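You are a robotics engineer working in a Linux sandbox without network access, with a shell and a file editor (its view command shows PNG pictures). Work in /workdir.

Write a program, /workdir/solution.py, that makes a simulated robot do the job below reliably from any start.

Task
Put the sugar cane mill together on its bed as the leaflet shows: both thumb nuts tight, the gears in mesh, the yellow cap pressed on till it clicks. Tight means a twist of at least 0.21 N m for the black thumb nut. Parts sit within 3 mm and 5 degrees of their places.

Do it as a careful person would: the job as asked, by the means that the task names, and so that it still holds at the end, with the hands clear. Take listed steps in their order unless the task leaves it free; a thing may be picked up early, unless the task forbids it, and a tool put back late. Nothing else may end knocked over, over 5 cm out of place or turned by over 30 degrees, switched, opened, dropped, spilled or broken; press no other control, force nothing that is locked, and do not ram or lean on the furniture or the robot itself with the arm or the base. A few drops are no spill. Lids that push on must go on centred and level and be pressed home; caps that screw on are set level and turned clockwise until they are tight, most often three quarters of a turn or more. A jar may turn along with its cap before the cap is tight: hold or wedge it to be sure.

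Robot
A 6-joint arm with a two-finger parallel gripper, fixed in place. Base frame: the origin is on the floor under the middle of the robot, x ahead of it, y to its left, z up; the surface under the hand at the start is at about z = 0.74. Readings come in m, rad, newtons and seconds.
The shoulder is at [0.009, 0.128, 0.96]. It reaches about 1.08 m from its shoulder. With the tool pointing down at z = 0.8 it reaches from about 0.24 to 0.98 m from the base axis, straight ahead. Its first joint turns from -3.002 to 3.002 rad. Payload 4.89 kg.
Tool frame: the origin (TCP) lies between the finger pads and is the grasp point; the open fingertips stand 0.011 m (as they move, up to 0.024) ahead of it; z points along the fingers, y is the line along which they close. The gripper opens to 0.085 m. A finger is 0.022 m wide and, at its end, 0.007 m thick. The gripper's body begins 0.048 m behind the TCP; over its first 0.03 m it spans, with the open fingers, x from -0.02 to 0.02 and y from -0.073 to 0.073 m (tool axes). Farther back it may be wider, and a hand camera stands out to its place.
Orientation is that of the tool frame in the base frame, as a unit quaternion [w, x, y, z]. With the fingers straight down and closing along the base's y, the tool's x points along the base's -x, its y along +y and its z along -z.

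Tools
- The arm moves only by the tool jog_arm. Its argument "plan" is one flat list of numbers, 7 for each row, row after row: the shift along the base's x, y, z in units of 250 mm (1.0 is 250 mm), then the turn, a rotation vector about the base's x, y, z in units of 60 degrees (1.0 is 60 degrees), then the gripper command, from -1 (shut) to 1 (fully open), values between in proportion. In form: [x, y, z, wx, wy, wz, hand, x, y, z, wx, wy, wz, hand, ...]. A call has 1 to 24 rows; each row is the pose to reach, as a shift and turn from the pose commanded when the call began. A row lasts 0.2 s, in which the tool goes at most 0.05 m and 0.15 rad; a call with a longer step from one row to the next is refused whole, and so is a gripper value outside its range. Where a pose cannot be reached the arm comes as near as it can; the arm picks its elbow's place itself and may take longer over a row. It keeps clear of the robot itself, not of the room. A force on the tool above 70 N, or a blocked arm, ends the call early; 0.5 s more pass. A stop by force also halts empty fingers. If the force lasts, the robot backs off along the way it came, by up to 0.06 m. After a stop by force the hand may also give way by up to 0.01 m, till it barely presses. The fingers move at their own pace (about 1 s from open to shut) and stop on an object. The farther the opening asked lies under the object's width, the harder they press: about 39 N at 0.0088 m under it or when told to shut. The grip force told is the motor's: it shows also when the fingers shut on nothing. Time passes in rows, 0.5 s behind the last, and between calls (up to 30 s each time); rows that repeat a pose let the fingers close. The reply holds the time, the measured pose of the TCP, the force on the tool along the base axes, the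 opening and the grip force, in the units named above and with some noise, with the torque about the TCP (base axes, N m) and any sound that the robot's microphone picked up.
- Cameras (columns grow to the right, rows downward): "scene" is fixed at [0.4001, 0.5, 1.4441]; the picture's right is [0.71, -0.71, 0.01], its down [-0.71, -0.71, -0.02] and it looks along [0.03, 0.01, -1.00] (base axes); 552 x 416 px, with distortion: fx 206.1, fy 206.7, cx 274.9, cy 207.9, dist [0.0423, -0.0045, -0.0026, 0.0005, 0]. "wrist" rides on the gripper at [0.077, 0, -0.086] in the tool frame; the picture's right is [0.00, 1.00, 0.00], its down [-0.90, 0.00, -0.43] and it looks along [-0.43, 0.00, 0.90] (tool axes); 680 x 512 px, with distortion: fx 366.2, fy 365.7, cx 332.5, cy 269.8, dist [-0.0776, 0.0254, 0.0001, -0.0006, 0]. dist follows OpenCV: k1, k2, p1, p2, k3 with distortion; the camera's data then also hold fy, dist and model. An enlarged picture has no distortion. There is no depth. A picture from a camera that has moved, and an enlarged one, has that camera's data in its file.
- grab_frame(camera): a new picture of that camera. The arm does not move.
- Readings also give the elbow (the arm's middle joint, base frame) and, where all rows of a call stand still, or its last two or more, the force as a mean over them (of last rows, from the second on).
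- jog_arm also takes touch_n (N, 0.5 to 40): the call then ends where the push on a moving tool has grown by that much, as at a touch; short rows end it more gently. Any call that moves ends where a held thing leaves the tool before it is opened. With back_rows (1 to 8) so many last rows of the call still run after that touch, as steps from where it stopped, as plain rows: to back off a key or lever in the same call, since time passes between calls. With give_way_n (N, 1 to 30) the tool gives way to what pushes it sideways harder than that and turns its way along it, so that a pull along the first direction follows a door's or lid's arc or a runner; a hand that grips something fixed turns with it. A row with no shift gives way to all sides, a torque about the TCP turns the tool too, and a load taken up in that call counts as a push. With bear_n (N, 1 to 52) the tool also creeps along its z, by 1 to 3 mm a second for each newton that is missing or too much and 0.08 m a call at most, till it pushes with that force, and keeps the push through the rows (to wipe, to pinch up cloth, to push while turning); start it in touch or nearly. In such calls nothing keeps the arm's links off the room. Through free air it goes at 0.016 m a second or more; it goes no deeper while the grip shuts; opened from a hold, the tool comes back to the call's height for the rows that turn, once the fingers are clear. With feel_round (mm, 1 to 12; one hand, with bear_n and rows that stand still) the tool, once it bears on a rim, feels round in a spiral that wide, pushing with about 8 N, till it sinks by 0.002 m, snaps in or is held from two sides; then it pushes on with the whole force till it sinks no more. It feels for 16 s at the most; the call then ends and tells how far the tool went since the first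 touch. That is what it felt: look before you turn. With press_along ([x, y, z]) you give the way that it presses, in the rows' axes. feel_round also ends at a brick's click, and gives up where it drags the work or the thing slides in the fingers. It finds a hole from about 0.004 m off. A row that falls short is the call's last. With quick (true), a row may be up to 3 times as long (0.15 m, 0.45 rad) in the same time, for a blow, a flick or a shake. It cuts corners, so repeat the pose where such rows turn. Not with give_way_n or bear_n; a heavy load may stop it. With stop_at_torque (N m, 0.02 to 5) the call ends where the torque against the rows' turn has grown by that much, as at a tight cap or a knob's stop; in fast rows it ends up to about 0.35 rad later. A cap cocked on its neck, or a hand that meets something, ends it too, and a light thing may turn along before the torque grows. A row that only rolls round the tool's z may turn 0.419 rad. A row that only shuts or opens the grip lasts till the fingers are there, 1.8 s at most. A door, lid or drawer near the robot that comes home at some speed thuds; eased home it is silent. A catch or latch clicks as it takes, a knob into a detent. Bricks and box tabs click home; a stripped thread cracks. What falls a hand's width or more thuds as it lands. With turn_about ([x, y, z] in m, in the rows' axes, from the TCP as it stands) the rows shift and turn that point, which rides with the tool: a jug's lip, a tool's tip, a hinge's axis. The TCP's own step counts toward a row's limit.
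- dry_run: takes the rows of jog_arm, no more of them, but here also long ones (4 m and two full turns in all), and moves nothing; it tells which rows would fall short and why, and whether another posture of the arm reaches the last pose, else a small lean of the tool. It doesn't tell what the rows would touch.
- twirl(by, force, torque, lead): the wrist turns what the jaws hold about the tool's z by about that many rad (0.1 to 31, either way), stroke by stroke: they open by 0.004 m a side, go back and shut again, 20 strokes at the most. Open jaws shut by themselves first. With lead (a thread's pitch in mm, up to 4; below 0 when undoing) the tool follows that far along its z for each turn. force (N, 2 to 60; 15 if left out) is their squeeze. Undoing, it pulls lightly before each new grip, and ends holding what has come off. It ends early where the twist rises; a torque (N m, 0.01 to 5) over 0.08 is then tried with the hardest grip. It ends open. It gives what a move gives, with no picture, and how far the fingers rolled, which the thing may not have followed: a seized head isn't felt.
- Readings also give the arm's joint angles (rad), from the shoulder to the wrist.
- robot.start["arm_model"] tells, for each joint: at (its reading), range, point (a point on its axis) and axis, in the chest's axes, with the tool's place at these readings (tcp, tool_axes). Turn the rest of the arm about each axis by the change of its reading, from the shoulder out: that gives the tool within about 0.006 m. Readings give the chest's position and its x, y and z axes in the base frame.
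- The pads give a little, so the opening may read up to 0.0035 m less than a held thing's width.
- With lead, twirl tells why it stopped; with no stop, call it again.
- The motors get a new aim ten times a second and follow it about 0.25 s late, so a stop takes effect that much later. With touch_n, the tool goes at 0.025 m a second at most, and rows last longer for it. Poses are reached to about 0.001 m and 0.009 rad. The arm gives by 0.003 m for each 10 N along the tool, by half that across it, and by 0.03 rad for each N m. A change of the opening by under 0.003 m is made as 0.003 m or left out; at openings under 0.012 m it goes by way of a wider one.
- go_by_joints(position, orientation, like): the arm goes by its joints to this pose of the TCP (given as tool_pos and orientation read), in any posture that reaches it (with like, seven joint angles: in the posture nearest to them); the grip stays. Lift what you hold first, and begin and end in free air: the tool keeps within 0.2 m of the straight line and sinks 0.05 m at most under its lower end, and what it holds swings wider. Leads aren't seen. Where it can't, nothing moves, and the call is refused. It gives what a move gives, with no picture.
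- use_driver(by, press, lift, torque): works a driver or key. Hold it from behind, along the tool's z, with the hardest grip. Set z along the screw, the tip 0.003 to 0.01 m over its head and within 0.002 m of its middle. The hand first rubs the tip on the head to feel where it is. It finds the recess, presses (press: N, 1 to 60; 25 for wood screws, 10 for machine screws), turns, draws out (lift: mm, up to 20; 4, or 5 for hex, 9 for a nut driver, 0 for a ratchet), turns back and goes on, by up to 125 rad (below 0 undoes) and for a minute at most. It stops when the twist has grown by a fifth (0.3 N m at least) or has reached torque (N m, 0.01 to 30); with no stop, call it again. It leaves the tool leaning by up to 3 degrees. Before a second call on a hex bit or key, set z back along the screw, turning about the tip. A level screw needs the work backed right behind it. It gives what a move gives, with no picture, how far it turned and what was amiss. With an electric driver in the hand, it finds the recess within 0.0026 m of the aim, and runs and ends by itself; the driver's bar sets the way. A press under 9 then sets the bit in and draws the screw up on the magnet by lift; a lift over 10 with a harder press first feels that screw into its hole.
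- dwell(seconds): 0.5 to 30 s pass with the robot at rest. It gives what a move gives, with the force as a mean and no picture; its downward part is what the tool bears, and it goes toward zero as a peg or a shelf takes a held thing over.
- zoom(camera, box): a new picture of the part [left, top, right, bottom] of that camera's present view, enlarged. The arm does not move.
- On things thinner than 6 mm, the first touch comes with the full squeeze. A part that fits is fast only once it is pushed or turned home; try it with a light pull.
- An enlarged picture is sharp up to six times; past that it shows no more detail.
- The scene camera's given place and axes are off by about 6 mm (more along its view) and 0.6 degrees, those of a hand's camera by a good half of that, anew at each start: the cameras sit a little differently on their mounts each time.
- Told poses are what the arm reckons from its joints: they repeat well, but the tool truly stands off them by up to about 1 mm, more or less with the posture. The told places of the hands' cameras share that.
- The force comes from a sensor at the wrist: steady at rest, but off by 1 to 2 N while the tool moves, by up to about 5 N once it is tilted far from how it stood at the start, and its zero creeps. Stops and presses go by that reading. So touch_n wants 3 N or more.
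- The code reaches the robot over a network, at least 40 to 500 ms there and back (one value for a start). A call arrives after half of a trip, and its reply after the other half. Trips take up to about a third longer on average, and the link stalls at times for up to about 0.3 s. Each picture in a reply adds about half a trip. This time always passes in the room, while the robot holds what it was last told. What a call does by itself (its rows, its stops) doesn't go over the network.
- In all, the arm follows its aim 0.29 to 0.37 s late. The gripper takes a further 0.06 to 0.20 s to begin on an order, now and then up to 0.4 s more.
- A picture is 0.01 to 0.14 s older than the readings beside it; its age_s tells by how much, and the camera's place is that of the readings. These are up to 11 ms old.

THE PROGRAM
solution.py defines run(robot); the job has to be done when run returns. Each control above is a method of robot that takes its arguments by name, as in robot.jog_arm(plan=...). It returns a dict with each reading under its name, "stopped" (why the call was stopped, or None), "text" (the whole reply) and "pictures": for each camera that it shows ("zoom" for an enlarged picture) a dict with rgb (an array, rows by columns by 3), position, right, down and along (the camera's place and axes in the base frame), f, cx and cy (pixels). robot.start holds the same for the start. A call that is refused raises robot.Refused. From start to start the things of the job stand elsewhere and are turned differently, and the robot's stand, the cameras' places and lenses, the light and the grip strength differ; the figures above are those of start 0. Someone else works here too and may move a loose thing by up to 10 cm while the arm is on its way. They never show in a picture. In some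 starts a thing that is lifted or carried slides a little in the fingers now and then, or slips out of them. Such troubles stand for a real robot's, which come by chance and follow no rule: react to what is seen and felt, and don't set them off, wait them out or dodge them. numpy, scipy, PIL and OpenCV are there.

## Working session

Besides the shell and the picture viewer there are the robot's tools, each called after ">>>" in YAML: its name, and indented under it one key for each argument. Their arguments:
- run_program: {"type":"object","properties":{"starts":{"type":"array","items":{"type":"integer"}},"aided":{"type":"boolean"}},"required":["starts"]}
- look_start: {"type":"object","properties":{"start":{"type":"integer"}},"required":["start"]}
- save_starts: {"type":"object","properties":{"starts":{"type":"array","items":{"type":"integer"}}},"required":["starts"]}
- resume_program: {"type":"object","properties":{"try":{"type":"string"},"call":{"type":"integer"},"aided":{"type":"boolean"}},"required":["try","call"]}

Start 0 reads:
time: 0.0
tool_pos: [0.4877, 0.3162, 1.059]
orientation: [0.0, 0.0, 1.0, 0.0]
force: [0.0, 0.0, 0.0]
moment: [0.0, 0.0, 0.0]
gripper_width: 0.0852
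gripper_force: 0.0
joint angles: [0.382, 0.075, 0.0, 1.709, 1.782, 1.571, 0.38]
elbow: [0.0868, 0.0181, 1.384]
chest position: [0.0001, 0.0, 0.9599]
chest axes: [[1.0, 0.0, 0.0], [0.0, 1.0, 0.0], [0.0, 0.0, 1.0]]
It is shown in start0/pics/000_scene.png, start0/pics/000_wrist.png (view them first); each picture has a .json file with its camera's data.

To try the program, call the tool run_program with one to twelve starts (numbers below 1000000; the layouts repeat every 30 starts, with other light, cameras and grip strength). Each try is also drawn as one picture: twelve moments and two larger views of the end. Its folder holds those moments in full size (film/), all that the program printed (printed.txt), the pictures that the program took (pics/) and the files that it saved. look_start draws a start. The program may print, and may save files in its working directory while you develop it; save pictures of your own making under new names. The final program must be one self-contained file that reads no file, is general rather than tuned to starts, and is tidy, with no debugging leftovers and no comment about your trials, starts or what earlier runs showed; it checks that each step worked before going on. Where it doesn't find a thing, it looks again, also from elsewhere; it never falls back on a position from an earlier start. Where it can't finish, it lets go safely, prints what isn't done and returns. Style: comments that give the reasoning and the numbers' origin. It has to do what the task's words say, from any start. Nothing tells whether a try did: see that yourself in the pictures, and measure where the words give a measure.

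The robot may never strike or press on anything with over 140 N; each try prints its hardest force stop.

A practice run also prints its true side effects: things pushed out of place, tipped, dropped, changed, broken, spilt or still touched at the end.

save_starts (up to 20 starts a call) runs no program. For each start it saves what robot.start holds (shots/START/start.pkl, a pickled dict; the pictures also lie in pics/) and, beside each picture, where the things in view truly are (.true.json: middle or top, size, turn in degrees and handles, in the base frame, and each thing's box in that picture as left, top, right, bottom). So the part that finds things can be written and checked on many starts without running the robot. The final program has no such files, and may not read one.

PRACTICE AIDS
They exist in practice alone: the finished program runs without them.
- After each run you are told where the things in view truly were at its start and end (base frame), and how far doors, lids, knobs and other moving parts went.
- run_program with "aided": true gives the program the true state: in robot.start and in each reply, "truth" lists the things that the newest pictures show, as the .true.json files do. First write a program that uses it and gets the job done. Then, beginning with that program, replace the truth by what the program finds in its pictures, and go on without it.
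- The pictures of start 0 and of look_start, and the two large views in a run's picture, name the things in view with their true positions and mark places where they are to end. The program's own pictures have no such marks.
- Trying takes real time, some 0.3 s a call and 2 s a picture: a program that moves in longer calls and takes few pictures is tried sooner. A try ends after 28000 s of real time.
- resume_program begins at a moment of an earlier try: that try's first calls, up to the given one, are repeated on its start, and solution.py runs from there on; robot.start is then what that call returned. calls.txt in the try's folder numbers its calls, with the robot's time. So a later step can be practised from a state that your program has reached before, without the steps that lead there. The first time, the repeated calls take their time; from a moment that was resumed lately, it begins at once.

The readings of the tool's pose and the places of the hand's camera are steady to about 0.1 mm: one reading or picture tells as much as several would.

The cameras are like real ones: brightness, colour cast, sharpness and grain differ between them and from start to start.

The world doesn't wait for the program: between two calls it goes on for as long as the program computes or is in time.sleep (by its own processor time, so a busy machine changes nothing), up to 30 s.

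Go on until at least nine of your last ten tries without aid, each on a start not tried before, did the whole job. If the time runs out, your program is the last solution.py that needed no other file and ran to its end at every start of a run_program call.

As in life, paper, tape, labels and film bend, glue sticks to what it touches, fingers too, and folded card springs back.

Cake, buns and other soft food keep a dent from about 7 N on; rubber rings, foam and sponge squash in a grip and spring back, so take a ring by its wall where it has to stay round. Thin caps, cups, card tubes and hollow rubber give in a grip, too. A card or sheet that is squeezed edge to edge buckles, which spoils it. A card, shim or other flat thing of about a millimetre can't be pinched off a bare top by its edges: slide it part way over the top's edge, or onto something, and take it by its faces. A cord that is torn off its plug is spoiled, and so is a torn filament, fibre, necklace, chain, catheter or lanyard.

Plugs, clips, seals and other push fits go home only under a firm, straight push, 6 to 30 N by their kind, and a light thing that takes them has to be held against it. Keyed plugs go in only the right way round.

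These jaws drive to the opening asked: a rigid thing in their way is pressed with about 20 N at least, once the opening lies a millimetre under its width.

```bash
cd /workdir; ls -laR . | head -50; cat start0/pics/*.json; nproc; free -g; python3 -c "import cv2, scipy, numpy; print(cv2.__version__, scipy.__version__, numpy.__version__)"; python3 --version
```

```text
.:
total 16
drwxr-xr-x  4 agent agent 4096 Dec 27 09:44 .
drwxr-xr-x 22 root  root  4096 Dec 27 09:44 ..
drwxr-xr-x  2 agent agent 4096 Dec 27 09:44 pics
drwxr-xr-x  3 agent agent 4096 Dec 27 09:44 start0

./pics:
total 8
drwxr-xr-x 2 agent agent 4096 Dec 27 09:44 .
drwxr-xr-x 4 agent agent 4096 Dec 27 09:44 ..

./start0:
total 12
drwxr-xr-x 3 agent agent 4096 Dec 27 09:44 .
drwxr-xr-x 4 agent agent 4096 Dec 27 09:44 ..
drwxr-xr-x 2 agent agent 4096 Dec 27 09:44 pics

./start0/pics:
total 832
drwxr-xr-x 2 agent agent   4096 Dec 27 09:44 .
drwxr-xr-x 3 agent agent   4096 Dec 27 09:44 ..
-rw-r--r-- 1 agent agent    274 Jan  1  1970 000_scene.json
-rw-r--r-- 1 agent agent 315293 Jan  1  1970 000_scene.png
-rw-r--r-- 1 agent agent    273 Jan  1  1970 000_wrist.json
-rw-r--r-- 1 agent agent 518860 Jan  1  1970 000_wrist.png
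{"position": [0.4001, 0.5, 1.4441], "right": [0.707, -0.707, 0.0138], "down": [-0.7067, -0.7072, -0.0216], "along": [0.025, 0.0055, -0.9997], "f": 206.1, "cx": 274.9, "cy": 207.9, "fy": 206.7, "dist": [0.0423, -0.0045, -0.0026, 0.0005, 0], "model": "radial", "age_s": 0.098}{"position": [0.4105, 0.3166, 1.1448], "right": [-0.0016, 1.0, 0.001], "down": [0.9032, 0.0011, 0.4291], "along": [0.4291, 0.0017, -0.9032], "f": 366.2, "cx": 332.5, "cy": 269.8, "fy": 365.7, "dist": [-0.0776, 0.0254, 0.0001, -0.0006, 0], "model": "radial", "age_s": 0.121}2
               total        used        free      shared  buff/cache   available
Mem:               3           0           3           0           0           3
Swap:              0           0           0
4.12.0 1.16.1 2.3.5
Python 3.13.15
```

View /workdir/start0/pics/000_scene.png

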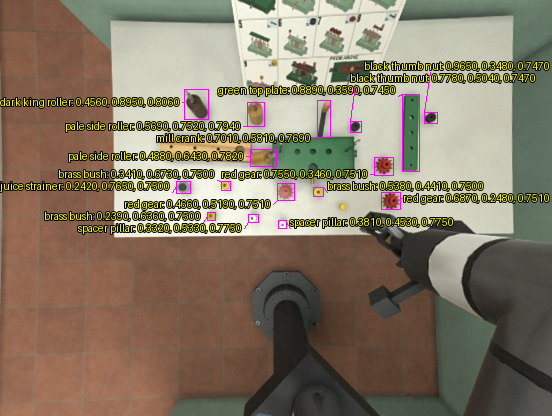

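View /workdir/start0/pics/000_wrist.png

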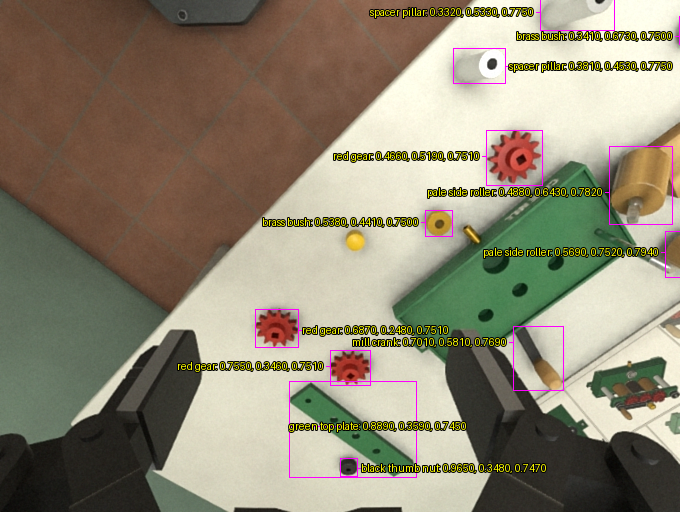

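>>> save_starts:
  starts: [0,1,2,3,4,5,6,7,8,9,10,11,12,13,14,15,16,17,18,19]

```text
shots/0: start.pkl, pics/000_scene.true.json, pics/000_wrist.true.json
shots/1: start.pkl, pics/000_scene.true.json, pics/000_wrist.true.json
shots/2: start.pkl, pics/000_scene.true.json, pics/000_wrist.true.json
shots/3: start.pkl, pics/000_scene.true.json, pics/000_wrist.true.json
shots/4: start.pkl, pics/000_scene.true.json, pics/000_wrist.true.json
shots/5: start.pkl, pics/000_scene.true.json, pics/000_wrist.true.json
shots/6: start.pkl, pics/000_scene.true.json, pics/000_wrist.true.json
shots/7: start.pkl, pics/000_scene.true.json, pics/000_wrist.true.json
shots/8: start.pkl, pics/000_scene.true.json, pics/000_wrist.true.json
shots/9: start.pkl, pics/000_scene.true.json, pics/000_wrist.true.json
shots/10: start.pkl, pics/000_scene.true.json, pics/000_wrist.true.json
shots/11: start.pkl, pics/000_scene.true.json, pics/000_wrist.true.json
shots/12: start.pkl, pics/000_scene.true.json, pics/000_wrist.true.json
shots/13: start.pkl, pics/000_scene.true.json, pics/000_wrist.true.json
shots/14: start.pkl, pics/000_scene.true.json, pics/000_wrist.true.json
shots/15: start.pkl, pics/000_scene.true.json, pics/000_wrist.true.json
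shots/16: start.pkl, pics/000_scene.true.json, pics/000_wrist.true.json
shots/17: start.pkl, pics/000_scene.true.json, pics/000_wrist.true.json
shots/18: start.pkl, pics/000_scene.true.json, pics/000_wrist.true.json
shots/19: start.pkl, pics/000_scene.true.json, pics/000_wrist.true.json
```

```bash
cd /workdir; ls shots/0 shots/0/pics; cat shots/0/pics/*scene*.true.json; python3 -c "
import pickle
d=pickle.load(open('shots/0/start.pkl','rb'))
for k,v in d.items():
    if k!='pictures': print(k, v)
print({k:{kk:(vv if kk!='rgb' else vv.shape) for kk,vv in v.items()} for k,v in d['pictures'].items()})
"
```

```text
shots/0:
pics
start.pkl

shots/0/pics:
000_scene.json
000_scene.png
000_scene.true.json
000_wrist.json
000_wrist.png
000_wrist.true.json
{"time_s": 0.0, "things": [{"name": "brass bush", "centre": [0.341, 0.673, 0.75], "size": [0.028, 0.028, 0.02], "yaw": 21.0, "tilt": 0, "foot_top_z": [0.74, 0.76], "box": [221, 181, 230, 190]}, {"name": "pale side roller", "centre": [0.488, 0.643, 0.782], "size": [0.046, 0.046, 0.108], "yaw": 35.0, "tilt": 46, "foot_top_z": [0.725, 0.839], "box": [250, 149, 276, 166]}, {"name": "red gear", "centre": [0.466, 0.519, 0.751], "size": [0.056, 0.056, 0.022], "yaw": -144.0, "tilt": 0, "foot_top_z": [0.74, 0.762], "box": [277, 183, 294, 200]}, {"name": "brass bush", "centre": [0.538, 0.441, 0.75], "size": [0.028, 0.028, 0.02], "yaw": 117.0, "tilt": 0, "foot_top_z": [0.74, 0.76], "box": [313, 187, 323, 196]}, {"name": "dark king roller", "centre": [0.456, 0.895, 0.806], "size": [0.046, 0.046, 0.132], "yaw": -68.0, "tilt": 0, "foot_top_z": [0.74, 0.872], "box": [184, 89, 208, 119]}, {"name": "red gear", "centre": [0.687, 0.248, 0.751], "size": [0.056, 0.056, 0.022], "yaw": -100.0, "tilt": 0, "foot_top_z": [0.74, 0.762], "box": [381, 192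, 400, 209]}, {"name": "brass bush", "centre": [0.239, 0.636, 0.75], "size": [0.028, 0.028, 0.02], "yaw": 106.0, "tilt": 0, "foot_top_z": [0.74, 0.76], "box": [207, 212, 215, 220]}, {"name": "pale side roller", "centre": [0.569, 0.752, 0.794], "size": [0.046, 0.046, 0.108], "yaw": -122.0, "tilt": 0, "foot_top_z": [0.74, 0.848], "box": [247, 102, 264, 126]}, {"name": "red gear", "centre": [0.755, 0.346, 0.751], "size": [0.056, 0.056, 0.022], "yaw": 51.0, "tilt": 0, "foot_top_z": [0.74, 0.762], "box": [374, 157, 393, 175]}, {"name": "juice strainer", "centre": [0.242, 0.765, 0.75], "size": [0.038, 0.038, 0.021], "yaw": -60.0, "tilt": 0, "foot_top_z": [0.74, 0.761], "box": [176, 181, 190, 193]}, {"name": "spacer pillar", "centre": [0.381, 0.453, 0.775], "size": [0.022, 0.022, 0.07], "yaw": -130.0, "tilt": 0, "foot_top_z": [0.74, 0.81], "box": [278, 220, 286, 228]}, {"name": "spacer pillar", "centre": [0.332, 0.533, 0.775], "size": [0.022, 0.022, 0.07], "yaw": -107.0, "tilt": 0, "foot_top_z": [0.74, 0.81], "box": [248, 214, 258, 222]}, {"name": "green top plate", "centre": [0.889, 0.359, 0.745], "size": [0.244, 0.044, 0.01], "yaw": -136.0, "tilt": 0, "foot_top_z": [0.74, 0.75], "box": [402, 94, 419, 171]}, {"name": "mill crank", "centre": [0.701, 0.581, 0.769], "size": [0.132, 0.025, 0.058], "yaw": 36.0, "tilt": 0, "foot_top_z": [0.74, 0.798], "box": [317, 100, 330, 137]}, {"name": "black thumb nut", "centre": [0.778, 0.504, 0.747], "size": [0.03, 0.03, 0.015], "yaw": 33.0, "tilt": 0, "foot_top_z": [0.74, 0.755], "box": [350, 121, 361, 132]}, {"name": "black thumb nut", "centre": [0.965, 0.348, 0.747], "size": [0.03, 0.03, 0.015], "yaw": -52.0, "tilt": 0, "foot_top_z": [0.74, 0.755], "box": [424, 112, 437, 123]}]}stopped None
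text time: 0.0
tool_pos: [0.4877, 0.3162, 1.059]
orientation: [0.0, 0.0, 1.0, 0.0]
force: [0.0, 0.0, 0.0]
moment: [0.0, 0.0, 0.0]
gripper_width: 0.0852
gripper_force: 0.0
joint angles: [0.382, 0.075, 0.0, 1.709, 1.782, 1.571, 0.38]
elbow: [0.0868, 0.0181, 1.384]
chest position: [0.0001, 0.0, 0.9599]
chest axes: [[1.0, 0.0, 0.0], [0.0, 1.0, 0.0], [0.0, 0.0, 1.0]]
time 0.0
tool_pos [0.4877, 0.3162, 1.059]
orientation [0.0, 0.0, 1.0, 0.0]
force [0.0, 0.0, 0.0]
moment [0.0, 0.0, 0.0]
gripper_width 0.0852
gripper_force 0.0
joint angles [0.382, 0.075, 0.0, 1.709, 1.782, 1.571, 0.38]
elbow [0.0868, 0.0181, 1.384]
chest position [0.0001, 0.0, 0.9599]
chest axes [[1.0, 0.0, 0.0], [0.0, 1.0, 0.0], [0.0, 0.0, 1.0]]
arm_model {'at': [0.3817, 0.07453, 0.0, 1.70885, 1.78268, 1.57045, 0.38135], 'range': [[-2.96706, 2.96706], [-1.65806, 1.95477], [0.0, 0.0], [0.03491, 2.86234], [-1.15192, 4.76475], [-2.96706, 2.96706], [-3.05433, 3.05433]], 'point': [[0.06, 0.0, 0.0], [0.0086, 0.1281, 0.0], [0.0086, 0.1281, 0.0], [0.0868, 0.0183, 0.4238], [0.4424, 0.161, 0.3411], [0.3951, 0.2789, 0.3411], [0.4878, 0.3161, 0.241]], 'axis': [[0.0, 0.0, 1.0], [-0.3725, 0.928, 0.0], [0.0, 0.0, 0.0], [-0.3725, 0.928, 0.0], [0.3725, -0.928, 0.0], [-0.928, -0.3725, 0.0007], [-0.0008, 0.0001, -1.0]], 'slides': [False, False, False, False, False, False, False], 'tcp': [0.4877, 0.3161, 0.099], 'tool_axes': [[-1.0, -0.0003, 0.0008], [-0.0003, 1.0, 0.0001], [-0.0008, 0.0001, -1.0]]}
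{'scene': {'position': array([0.4001, 0.5   , 1.4441]), 'right': array([ 0.707 , -0.707 ,  0.0138]), 'down': array([-0.7067, -0.7072, -0.0216]), 'along': array([ 0.025 ,  0.0055, -0.9997]), 'f': 206.1, 'cx': 274.9, 'cy': 207.9, 'fy': 206.7, 'dist': array([ 0.0423, -0.0045, -0.0026,  0.0005,  0.    ]), 'model': 'radial', 'age_s': 0.098, 'rgb': (416, 552, 3)}, 'wrist': {'position': array([0.4105, 0.3166, 1.1448]), 'right': array([-0.0016,  1.    ,  0.001 ]), 'down': array([0.9032, 0.0011, 0.4291]), 'along': array([ 0.4291,  0.0017, -0.9032]), 'f': 366.2, 'cx': 332.5, 'cy': 269.8, 'fy': 365.7, 'dist': array([-0.0776,  0.0254,  0.0001, -0.0006,  0.    ]), 'model': 'radial', 'age_s': 0.121, 'rgb': (512, 680, 3)}}
```

```bash
cd /workdir; mkdir -p dev; cat > dev/mont.py <<'E'
import sys, cv2, numpy as np
def mont(files, out, cols=2, scale=1.0, crop=None):
    ims=[cv2.imread(f) if isinstance(f,str) else f for f in files]
    if crop: ims=[i[crop[1]:crop[3],crop[0]:crop[2]] for i in ims]
    ims=[cv2.resize(i,None,fx=scale,fy=scale,interpolation=cv2.INTER_CUBIC if scale>1 else cv2.INTER_AREA) for i in ims]
    h=max(i.shape[0] for i in ims); w=max(i.shape[1] for i in ims)
    rows=(len(ims)+cols-1)//cols
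    M=np.zeros((rows*h,cols*w,3),np.uint8)
    for k,i in enumerate(ims):
        M[(k//cols)*h:(k//cols)*h+i.shape[0],(k%cols)*w:(k%cols)*w+i.shape[1]]=i
    cv2.imwrite(out,M)
if __name__=='__main__':
    mont(sys.argv[4:],sys.argv[1],int(sys.argv[2]),float(sys.argv[3]))
E
python3 dev/mont.py /tmp/m.png 3 1.0 shots/{0,1,2,3,4,5,6,7,8}/pics/000_scene.png
cat > solution.py <<'E'
def run(robot):
    r=robot.zoom(camera="scene", box=[225,0,405,100])
    print(r["text"])
    r=robot.zoom(camera="scene", box=[265,110,375,190])
    r=robot.zoom(camera="scene", box=[170,80,290,190])
    print(robot.start.get("truth"))
E
```

```text
(no output)
```

View /tmp/m.png

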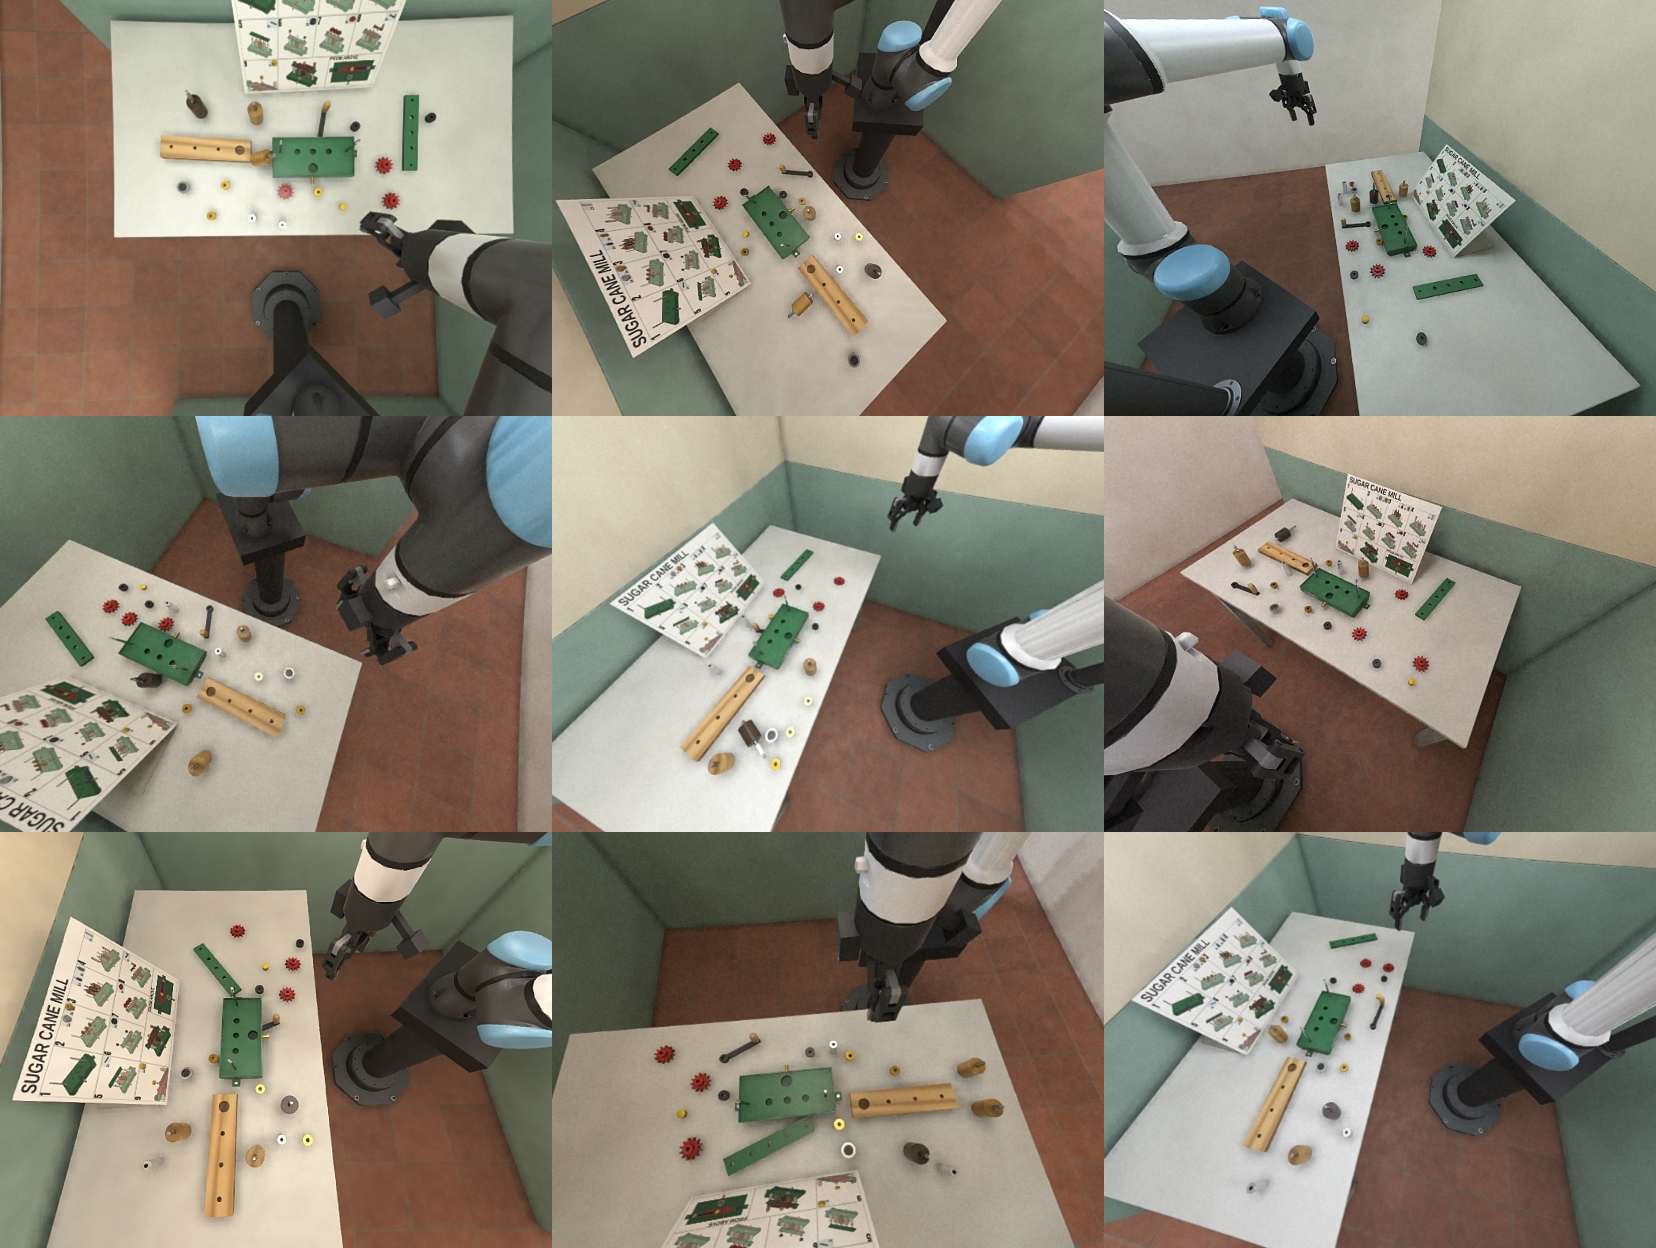

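>>> run_program:
  starts: [0]
  aided: true

```text
start 0: the program ran to its end; ended at 1 s after 3 calls; force stops 0; side effects: none; picture: runs/002_start0/film.png
truly, at the start (base frame, m): brass bush middle [0.341, 0.673, 0.75], turned 21.0 degrees; pale side roller middle [0.488, 0.643, 0.782], turned 35.0 degrees; red gear middle [0.466, 0.519, 0.751], turned -144.0 degrees; brass bush middle [0.538, 0.441, 0.75], turned 117.0 degrees; dark king roller middle [0.456, 0.895, 0.806], turned -68.0 degrees; red gear middle [0.687, 0.248, 0.751], turned -100.0 degrees; brass bush middle [0.239, 0.636, 0.75], turned 106.0 degrees; pale side roller middle [0.569, 0.752, 0.794], turned -122.0 degrees; red gear middle [0.755, 0.346, 0.751], turned 51.0 degrees; juice strainer middle [0.242, 0.765, 0.75], turned -60.0 degrees; spacer pillar middle [0.381, 0.453, 0.775], turned -130.0 degrees; spacer pillar middle [0.332, 0.533, 0.775], turned -107.0 degrees; green top plate middle [0.889, 0.359, 0.745], turned -136.0 degrees; mill crank middle [0.701, 0.581, 0.769], turned 36.0 degrees; black thumb nut middle [0.778, 0.504, 0.747], turned 33.0 degrees; black thumb nut middle [0.965, 0.348, 0.747], turned -52.0 degrees
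truly, at the end (base frame, m): brass bush middle [0.341, 0.673, 0.75], turned 21.0 degrees; pale side roller middle [0.488, 0.643, 0.782], turned 35.0 degrees; red gear middle [0.466, 0.519, 0.751], turned -144.0 degrees; brass bush middle [0.538, 0.441, 0.75], turned 117.0 degrees; dark king roller middle [0.456, 0.895, 0.806], turned -68.0 degrees; red gear middle [0.687, 0.248, 0.751], turned -100.0 degrees; brass bush middle [0.239, 0.636, 0.75], turned 106.0 degrees; pale side roller middle [0.569, 0.752, 0.794], turned -122.0 degrees; red gear middle [0.755, 0.346, 0.751], turned 51.0 degrees; juice strainer middle [0.242, 0.765, 0.75], turned -60.0 degrees; spacer pillar middle [0.381, 0.453, 0.775], turned -130.0 degrees; spacer pillar middle [0.332, 0.533, 0.775], turned -107.0 degrees; green top plate middle [0.889, 0.359, 0.745], turned -136.0 degrees; mill crank middle [0.701, 0.581, 0.769], turned 36.0 degrees; black thumb nut middle [0.778, 0.504, 0.747], turned 33.0 degrees; black thumb nut middle [0.965, 0.348, 0.747], turned -52.0 degrees
3.14 times; it has an f, cx and cy of its own
[{'name': 'brass bush', 'centre': [0.341, 0.673, 0.75], 'size': [0.028, 0.028, 0.02], 'yaw': 21.0, 'tilt': 0, 'foot_top_z': [0.74, 0.76]}, {'name': 'pale side roller', 'centre': [0.488, 0.643, 0.782], 'size': [0.046, 0.046, 0.108], 'yaw': 35.0, 'tilt': 46, 'foot_top_z': [0.725, 0.839]}, {'name': 'red gear', 'centre': [0.466, 0.519, 0.751], 'size': [0.056, 0.056, 0.022], 'yaw': -144.0, 'tilt': 0, 'foot_top_z': [0.74, 0.762]}, {'name': 'brass bush', 'centre': [0.538, 0.441, 0.75], 'size': [0.028, 0.028, 0.02], 'yaw': 117.0, 'tilt': 0, 'foot_top_z': [0.74, 0.76]}, {'name': 'dark king roller', 'centre': [0.456, 0.895, 0.806], 'size': [0.046, 0.046, 0.132], 'yaw': -68.0, 'tilt':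 0, 'foot_top_z': [0.74, 0.872]}, {'name': 'red gear', 'centre': [0.687, 0.248, 0.751], 'size': [0.056, 0.056, 0.022], 'yaw': -100.0, 'tilt': 0, 'foot_top_z': [0.74, 0.762]}, {'name': 'brass bush', 'centre': [0.239, 0.636, 0.75], 'size': [0.028, 0.028, 0.02], 'yaw': 106.0, 'tilt': 0, 'foot_top_z': [0.74, 0.76]}, {'name': 'pale side roller', 'centre': [0.569, 0.752, 0.794], 'size': [0.046, 0.046, 0.108], 'yaw': -122.0, 'tilt': 0, 'foot_top_z': [0.74, 0.848]}, {'name': 'red gear', 'centre': [0.755, 0.346, 0.751], 'size': [0.056, 0.056, 0.022], 'yaw': 51.0, 'tilt': 0, 'foot_top_z': [0.74, 0.762]}, {'name': 'juice strainer', 'centre': [0.242, 0.765, 0.75], 'size': [0.038, 0.038, 0.021], 'yaw': -60.0, 'tilt': 0, 'foot_top_z': [0.74, 0.761]}, {'name': 'spacer pillar', 'centre': [0.381, 0.453, 0.775], 'size': [0.022, 0.022, 0.07], 'yaw': -130.0, 'tilt': 0, 'foot_top_z': [0.74, 0.81]}, {'name': 'spacer pillar', 'centre': [0.332, 0.533, 0.775], 'size': [0.022, 0.022, 0.07], 'yaw': -107.0, 'tilt': 0, 'foot_top_z': [0.74, 0.81]}, {'name': 'green top plate', 'centre': [0.889, 0.359, 0.745], 'size': [0.244, 0.044, 0.01], 'yaw': -136.0, 'tilt': 0, 'foot_top_z': [0.74, 0.75]}, {'name': 'mill crank', 'centre': [0.701, 0.581, 0.769], 'size': [0.132, 0.025, 0.058], 'yaw': 36.0, 'tilt': 0, 'foot_top_z': [0.74, 0.798]}, {'name': 'black thumb nut', 'centre': [0.778, 0.504, 0.747], 'size': [0.03, 0.03, 0.015], 'yaw': 33.0, 'tilt': 0, 'foot_top_z': [0.74, 0.755]}, {'name': 'black thumb nut', 'centre': [0.965, 0.348, 0.747], 'size': [0.03, 0.03, 0.015], 'yaw': -52.0, 'tilt': 0, 'foot_top_z': [0.74, 0.755]}]
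```

```bash
cd /workdir; ls -R runs; cat runs/002_start0/calls.txt; cat runs/002_start0/pics/*zoom*.json | head -c 800; python3 dev/mont.py /tmp/m.png 2 1.4 runs/002_start0/pics/*zoom*.png
```

```text
runs:
002_start0

runs/002_start0:
calls.txt
film
film.png
pics
printed.txt
solution.py

runs/002_start0/film:
00_0s.png
01_0s.png
02_0s.png
03_0s.png
04_0s.png
05_0s.png
06_1s.png
07_1s.png
08_1s.png
09_1s.png
10_1s.png
11_1s.png

runs/002_start0/pics:
000_scene.json
000_scene.png
000_wrist.json
000_wrist.png
001_zoom.json
001_zoom.png
002_zoom.json
002_zoom.png
003_zoom.json
003_zoom.png
1 0.2 s zoom
2 0.6 s zoom
3 1.1 s zoom
{"position": [0.4001, 0.5, 1.4441], "right": [0.707, -0.707, 0.0138], "down": [-0.7067, -0.7072, -0.0216], "along": [0.025, 0.0055, -0.9997], "f": 647.6, "cx": 154.5, "cy": 636.9, "age_s": 0.122}{"position": [0.4001, 0.5, 1.4441], "right": [0.707, -0.707, 0.0138], "down": [-0.7067, -0.7072, -0.0216], "along": [0.025, 0.0055, -0.9997], "f": 1044.3, "cx": 50.0, "cy": 497.2, "age_s": 0.107}{"position": [0.4001, 0.5, 1.4441], "right": [0.707, -0.707, 0.0138], "down": [-0.7067, -0.7072, -0.0216], "along": [0.025, 0.0055, -0.9997], "f": 800.2, "cx": 448.2, "cy": 485.2, "age_s": 0.095}
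```

View /tmp/m.png

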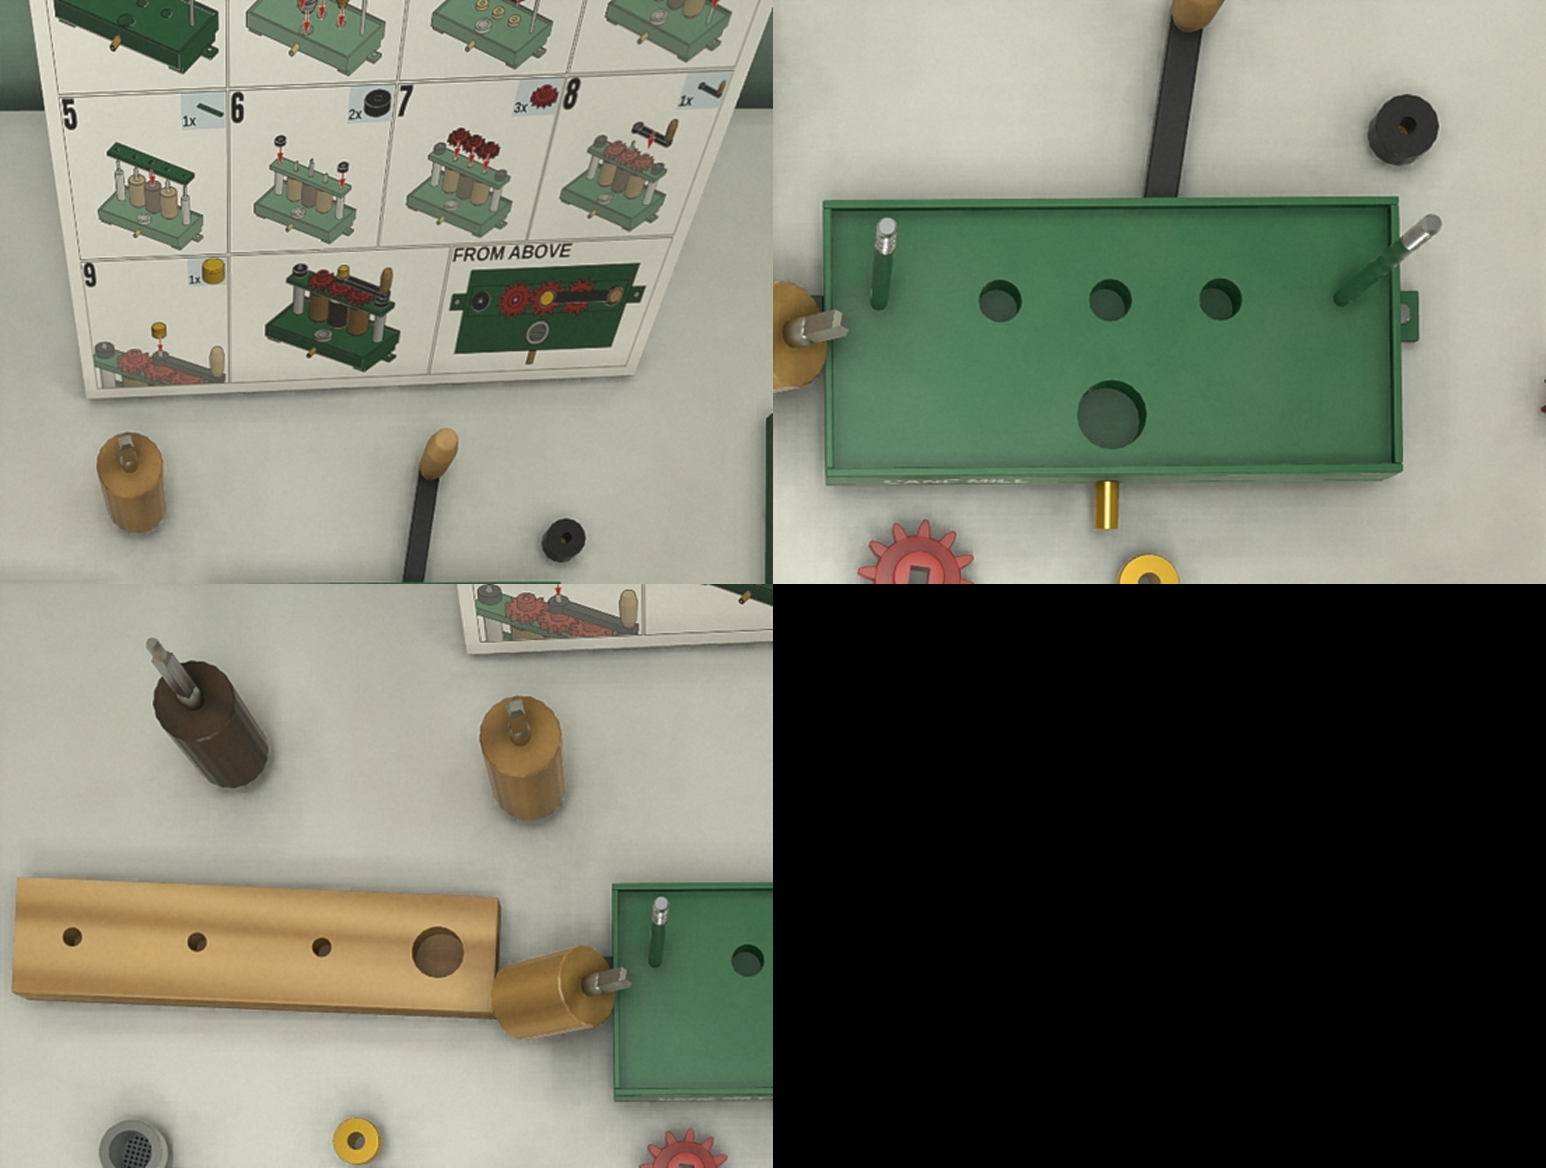

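```bash
cd /workdir; cat > dev/truth.py <<'E'
import json,glob
def truth(s):
    out={}
    for c in ('scene','wrist'):
        for t in json.load(open(f'/workdir/shots/{s}/pics/000_{c}.true.json'))['things']:
            out[(t['name'],tuple(t['centre']))]=t
    return list(out.values())
E
python3 -c "
import sys,pickle; sys.path.insert(0,'dev')
from truth import *
from collections import Counter
for s in range(20):
    T=truth(s)
    d=pickle.load(open(f'shots/{s}/start.pkl','rb'))
    print(s,len(T),d['tool_pos'],d['chest position'],'cam',d['pictures']['scene']['position'],d['pictures']['scene']['f'], 'z0',min(t['foot_top_z'][0] for t in T if t['tilt']==0))
    print('   ',[(t['name'],t['centre'],t['tilt'],t['yaw']) for t in T if t['tilt']>1])
print(Counter((t['name'],tuple(t['size'])) for s in range(20) for t in truth(s)))
"
```

```text
0 16 [0.4877, 0.3162, 1.059] [0.0001, 0.0, 0.9599] cam [0.4001 0.5    1.4441] 206.1 z0 0.74
    [('pale side roller', [0.488, 0.643, 0.782], 46, 35.0)]
1 16 [0.2801, 0.3318, 1.0432] [0.0, -0.0001, 0.96] cam [0.2201 0.6487 1.4443] 180.2 z0 0.74
    [('pale side roller', [0.296, 0.847, 0.763], 90, 137.0)]
2 16 [0.6106, 0.1692, 1.1417] [-0.0, -0.0001, 0.96] cam [ 0.0536 -0.4978  1.446 ] 200.7 z0 0.74
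    []
3 16 [0.0443, 0.5986, 1.1065] [-0.0001, 0.0002, 0.9597] cam [0.2193 0.6483 1.4444] 195.1 z0 0.74
    []
4 16 [0.5308, 0.1613, 1.06] [-0.0001, 0.0, 0.9599] cam [0.0529 0.6489 1.445 ] 193.4 z0 0.74
    [('dark king roller', [0.143, 0.845, 0.763], 90, -70.0)]
5 16 [0.3503, -0.3598, 1.1431] [0.0001, 0.0001, 0.96] cam [ 0.4026 -0.4984  1.445 ] 216.0 z0 0.74
    [('dark king roller', [0.977, 0.382, 0.763], 90, -93.0)]
6 16 [0.3183, 0.3366, 1.0705] [0.0002, -0.0001, 0.96] cam [0.2213 0.6485 1.4445] 228.4 z0 0.74
    []
7 16 [0.3182, 0.4618, 1.1453] [0.0, 0.0, 0.96] cam [0.3998 0.648  1.4445] 240.4 z0 0.74
    []
8 16 [0.5235, 0.2492, 1.0476] [0.0002, 0.0001, 0.9601] cam [0.0524 0.6486 1.4448] 199.7 z0 0.74
    []
9 16 [0.326, 0.4923, 1.1154] [0.0, 0.0, 0.9601] cam [ 0.0519 -0.646   1.4461] 206.7 z0 0.74
    [('pale side roller', [0.521, 0.803, 0.763], 90, 133.0)]
10 16 [0.444, 0.2516, 1.0885] [0.0001, -0.0, 0.96] cam [0.0531 0.4992 1.445 ] 241.8 z0 0.74
    [('pale side roller', [0.266, 0.681, 0.763], 90, -52.0)]
11 16 [0.1752, 0.4697, 1.0468] [0.0001, 0.0002, 0.9601] cam [0.4001 0.5005 1.4442] 238.9 z0 0.74
    [('pale side roller', [0.469, 0.81, 0.763], 90, 130.0)]
12 16 [0.5935, -0.1435, 1.1063] [0.0001, 0.0, 0.9599] cam [0.2225 0.4956 1.447 ] 267.9 z0 0.74
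    []
13 16 [0.4076, 0.1726, 1.081] [-0.0, 0.0001, 0.9599] cam [0.0519 0.6511 1.2845] 178.1 z0 0.74
    []
14 16 [0.3001, 0.5518, 1.0509] [0.0002, -0.0001, 0.9602] cam [ 0.0535 -0.496   1.4476] 235.5 z0 0.74
    [('dark king roller', [0.344, 0.499, 0.763], 90, 131.0)]
15 16 [0.6065, 0.1489, 1.0524] [-0.0, 0.0001, 0.96] cam [0.0526 0.5013 1.4449] 178.1 z0 0.74
    []
16 16 [0.1073, -0.5739, 1.0735] [-0.0001, 0.0001, 0.9599] cam [ 0.3988 -0.6497  1.4443] 178.1 z0 0.74
    [('dark king roller', [0.819, -0.532, 0.763], 90, 56.0), ('pale side roller', [0.757, -0.578, 0.773], 72, -137.0)]
17 16 [-0.0892, 0.5528, 1.1249] [0.0002, 0.0001, 0.96] cam [0.05   0.6487 1.4443] 208.3 z0 0.74
    []
18 16 [0.3566, 0.4724, 1.1288] [-0.0001, 0.0003, 0.9601] cam [0.3991 0.6491 1.4443] 224.2 z0 0.74
    []
19 16 [-0.1309, 0.4649, 1.0816] [0.0001, -0.0001, 0.96] cam [0.0503 0.6483 1.4444] 216.8 z0 0.74
    [('pale side roller', [0.39, 0.82, 0.763], 90, 137.0)]
Counter({('brass bush', (0.028, 0.028, 0.02)): 60, ('red gear', (0.056, 0.056, 0.022)): 60, ('pale side roller', (0.046, 0.046, 0.108)): 40, ('spacer pillar', (0.022, 0.022, 0.07)): 40, ('black thumb nut', (0.03, 0.03, 0.015)): 40, ('dark king roller', (0.046, 0.046, 0.132)): 20, ('juice strainer', (0.038, 0.038, 0.021)): 20, ('green top plate', (0.244, 0.044, 0.01)): 20, ('mill crank', (0.132, 0.025, 0.058)): 20})
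```

```bash
cd /workdir; python3 dev/mont.py /tmp/m.png 4 0.85 shots/{9,10,11,12,13,14,15,16,17,18,19}/pics/000_scene.png
```

```text
(no output)
```

View /tmp/m.png

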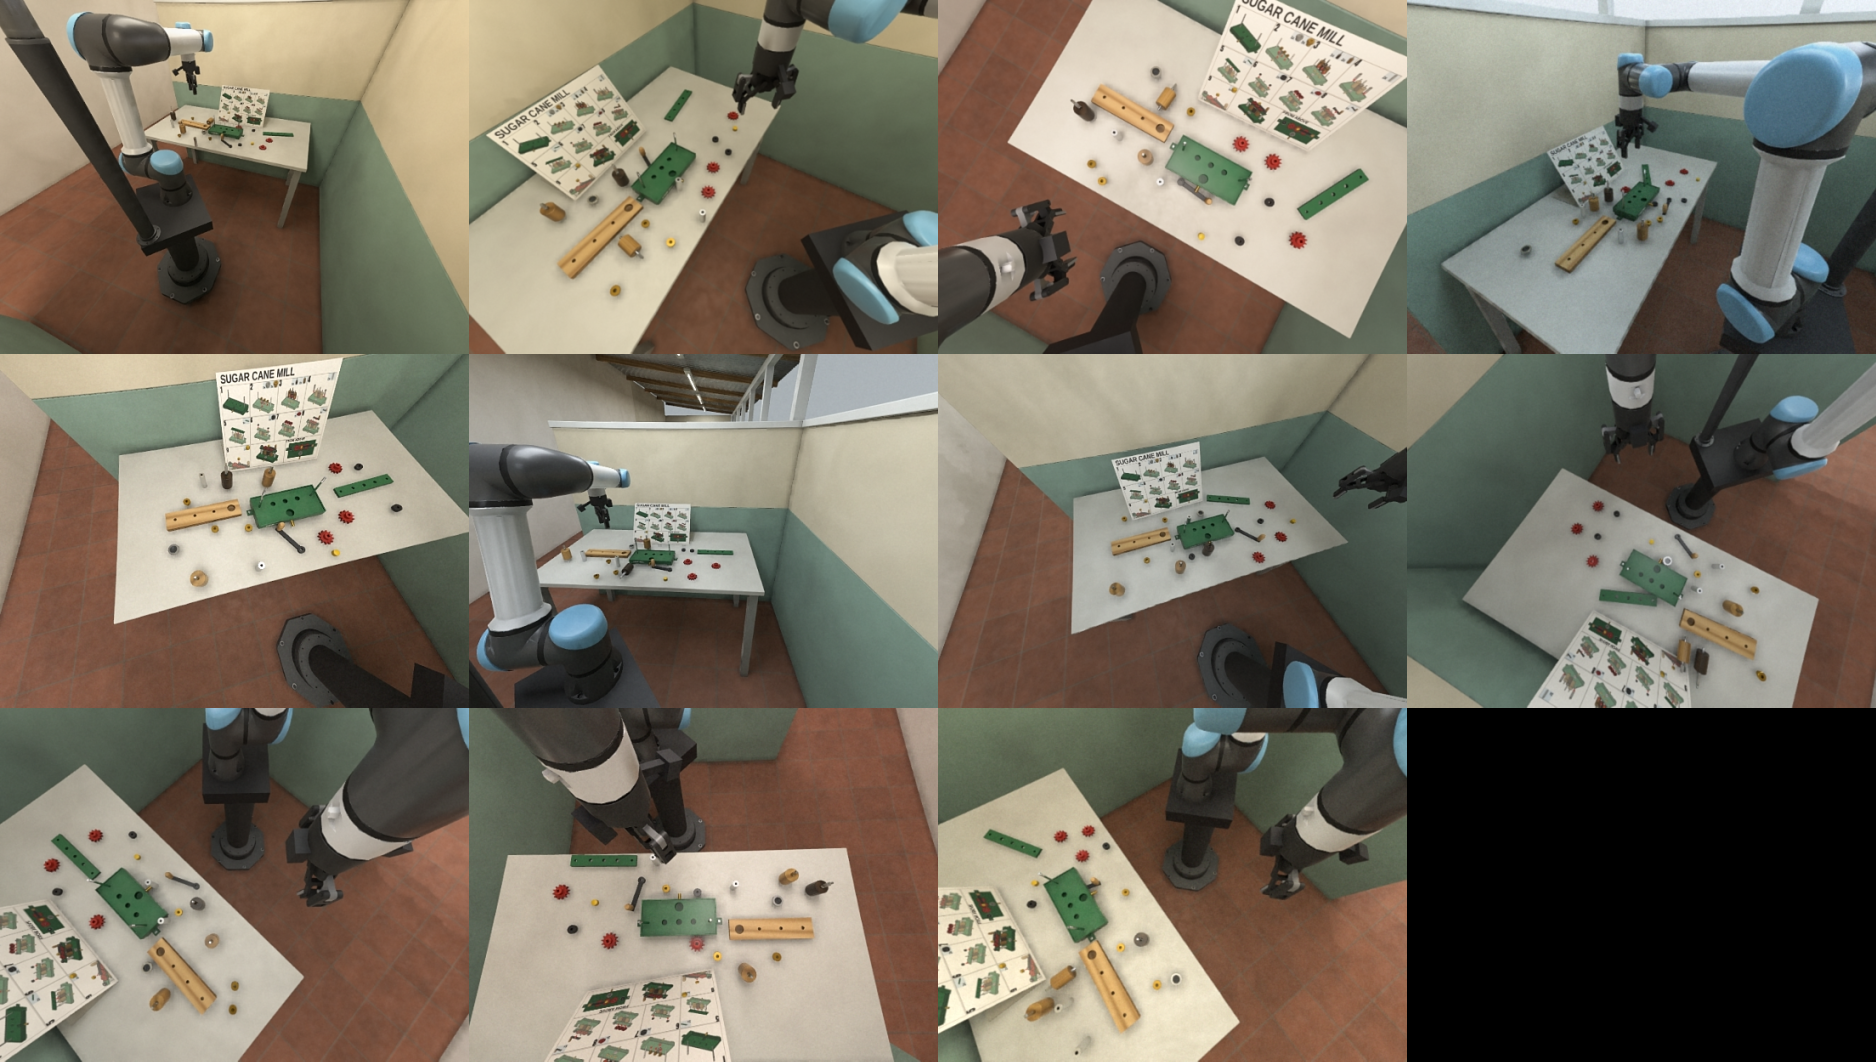

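```bash
cd /workdir; cat > solution.py <<'E'
def run(robot):
    if abs(robot.start["tool_pos"][0]-0.1752)<1e-3:
        for b in ([330,0,450,90],[420,30,552,130],[300,60,420,150],[380,110,512,210]):
            robot.zoom(camera="scene", box=b)
    else:
        for b in ([250,0,345,72],[325,0,420,72]):
            robot.zoom(camera="scene", box=b)
E
```

```text
(no output)
```

>>> run_program:
  starts: [11]
  aided: true

```text
start 11: the program ran to its end; ended at 1 s after 4 calls; force stops 0; side effects: none; picture: runs/003_start11/film.png
truly, at the start (base frame, m): brass bush middle [0.179, 0.594, 0.75], turned -130.0 degrees; pale side roller middle [0.469, 0.81, 0.763], turned 130.0 degrees; red gear middle [0.757, 0.499, 0.751], turned 2.0 degrees; brass bush middle [0.159, 0.66, 0.75], turned -169.0 degrees; dark king roller middle [0.191, 0.826, 0.806], turned 117.0 degrees; red gear middle [0.67, 0.588, 0.751], turned -168.0 degrees; brass bush middle [0.534, 0.741, 0.75], turned 52.0 degrees; pale side roller middle [0.345, 0.625, 0.794], turned 157.0 degrees; red gear middle [0.755, 0.227, 0.751], turned 78.0 degrees; juice strainer middle [0.455, 0.907, 0.75], turned 95.0 degrees; spacer pillar middle [0.37, 0.535, 0.775], turned -61.0 degrees; spacer pillar middle [0.272, 0.725, 0.775], turned 56.0 degrees; green top plate middle [0.909, 0.341, 0.745], turned -163.0 degrees; mill crank middle [0.468, 0.476, 0.769], turned -52.0 degrees; black thumb nut middle [0.702, 0.372, 0.747], turned 12.0 degrees; black thumb nut middle [0.569, 0.276, 0.747], turned -116.0 degrees
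truly, at the end (base frame, m): brass bush middle [0.179, 0.594, 0.75], turned -130.0 degrees; pale side roller middle [0.469, 0.81, 0.763], turned 130.0 degrees; red gear middle [0.757, 0.499, 0.751], turned 2.0 degrees; brass bush middle [0.159, 0.66, 0.75], turned -169.0 degrees; dark king roller middle [0.191, 0.826, 0.806], turned 117.0 degrees; red gear middle [0.67, 0.588, 0.751], turned -168.0 degrees; brass bush middle [0.534, 0.741, 0.75], turned 52.0 degrees; pale side roller middle [0.345, 0.625, 0.794], turned 157.0 degrees; red gear middle [0.755, 0.227, 0.751], turned 78.0 degrees; juice strainer middle [0.455, 0.907, 0.75], turned 95.0 degrees; spacer pillar middle [0.37, 0.535, 0.775], turned -61.0 degrees; spacer pillar middle [0.272, 0.725, 0.775], turned 56.0 degrees; green top plate middle [0.909, 0.341, 0.745], turned -163.0 degrees; mill crank middle [0.468, 0.476, 0.769], turned -52.0 degrees; black thumb nut middle [0.702, 0.372, 0.747], turned 12.0 degrees; black thumb nut middle [0.569, 0.276, 0.747], turned -116.0 degrees
```

```bash
cd /workdir; python3 dev/mont.py /tmp/m.png 2 1.6 runs/*_start11/pics/*zoom*.png
```

```text
(no output)
```

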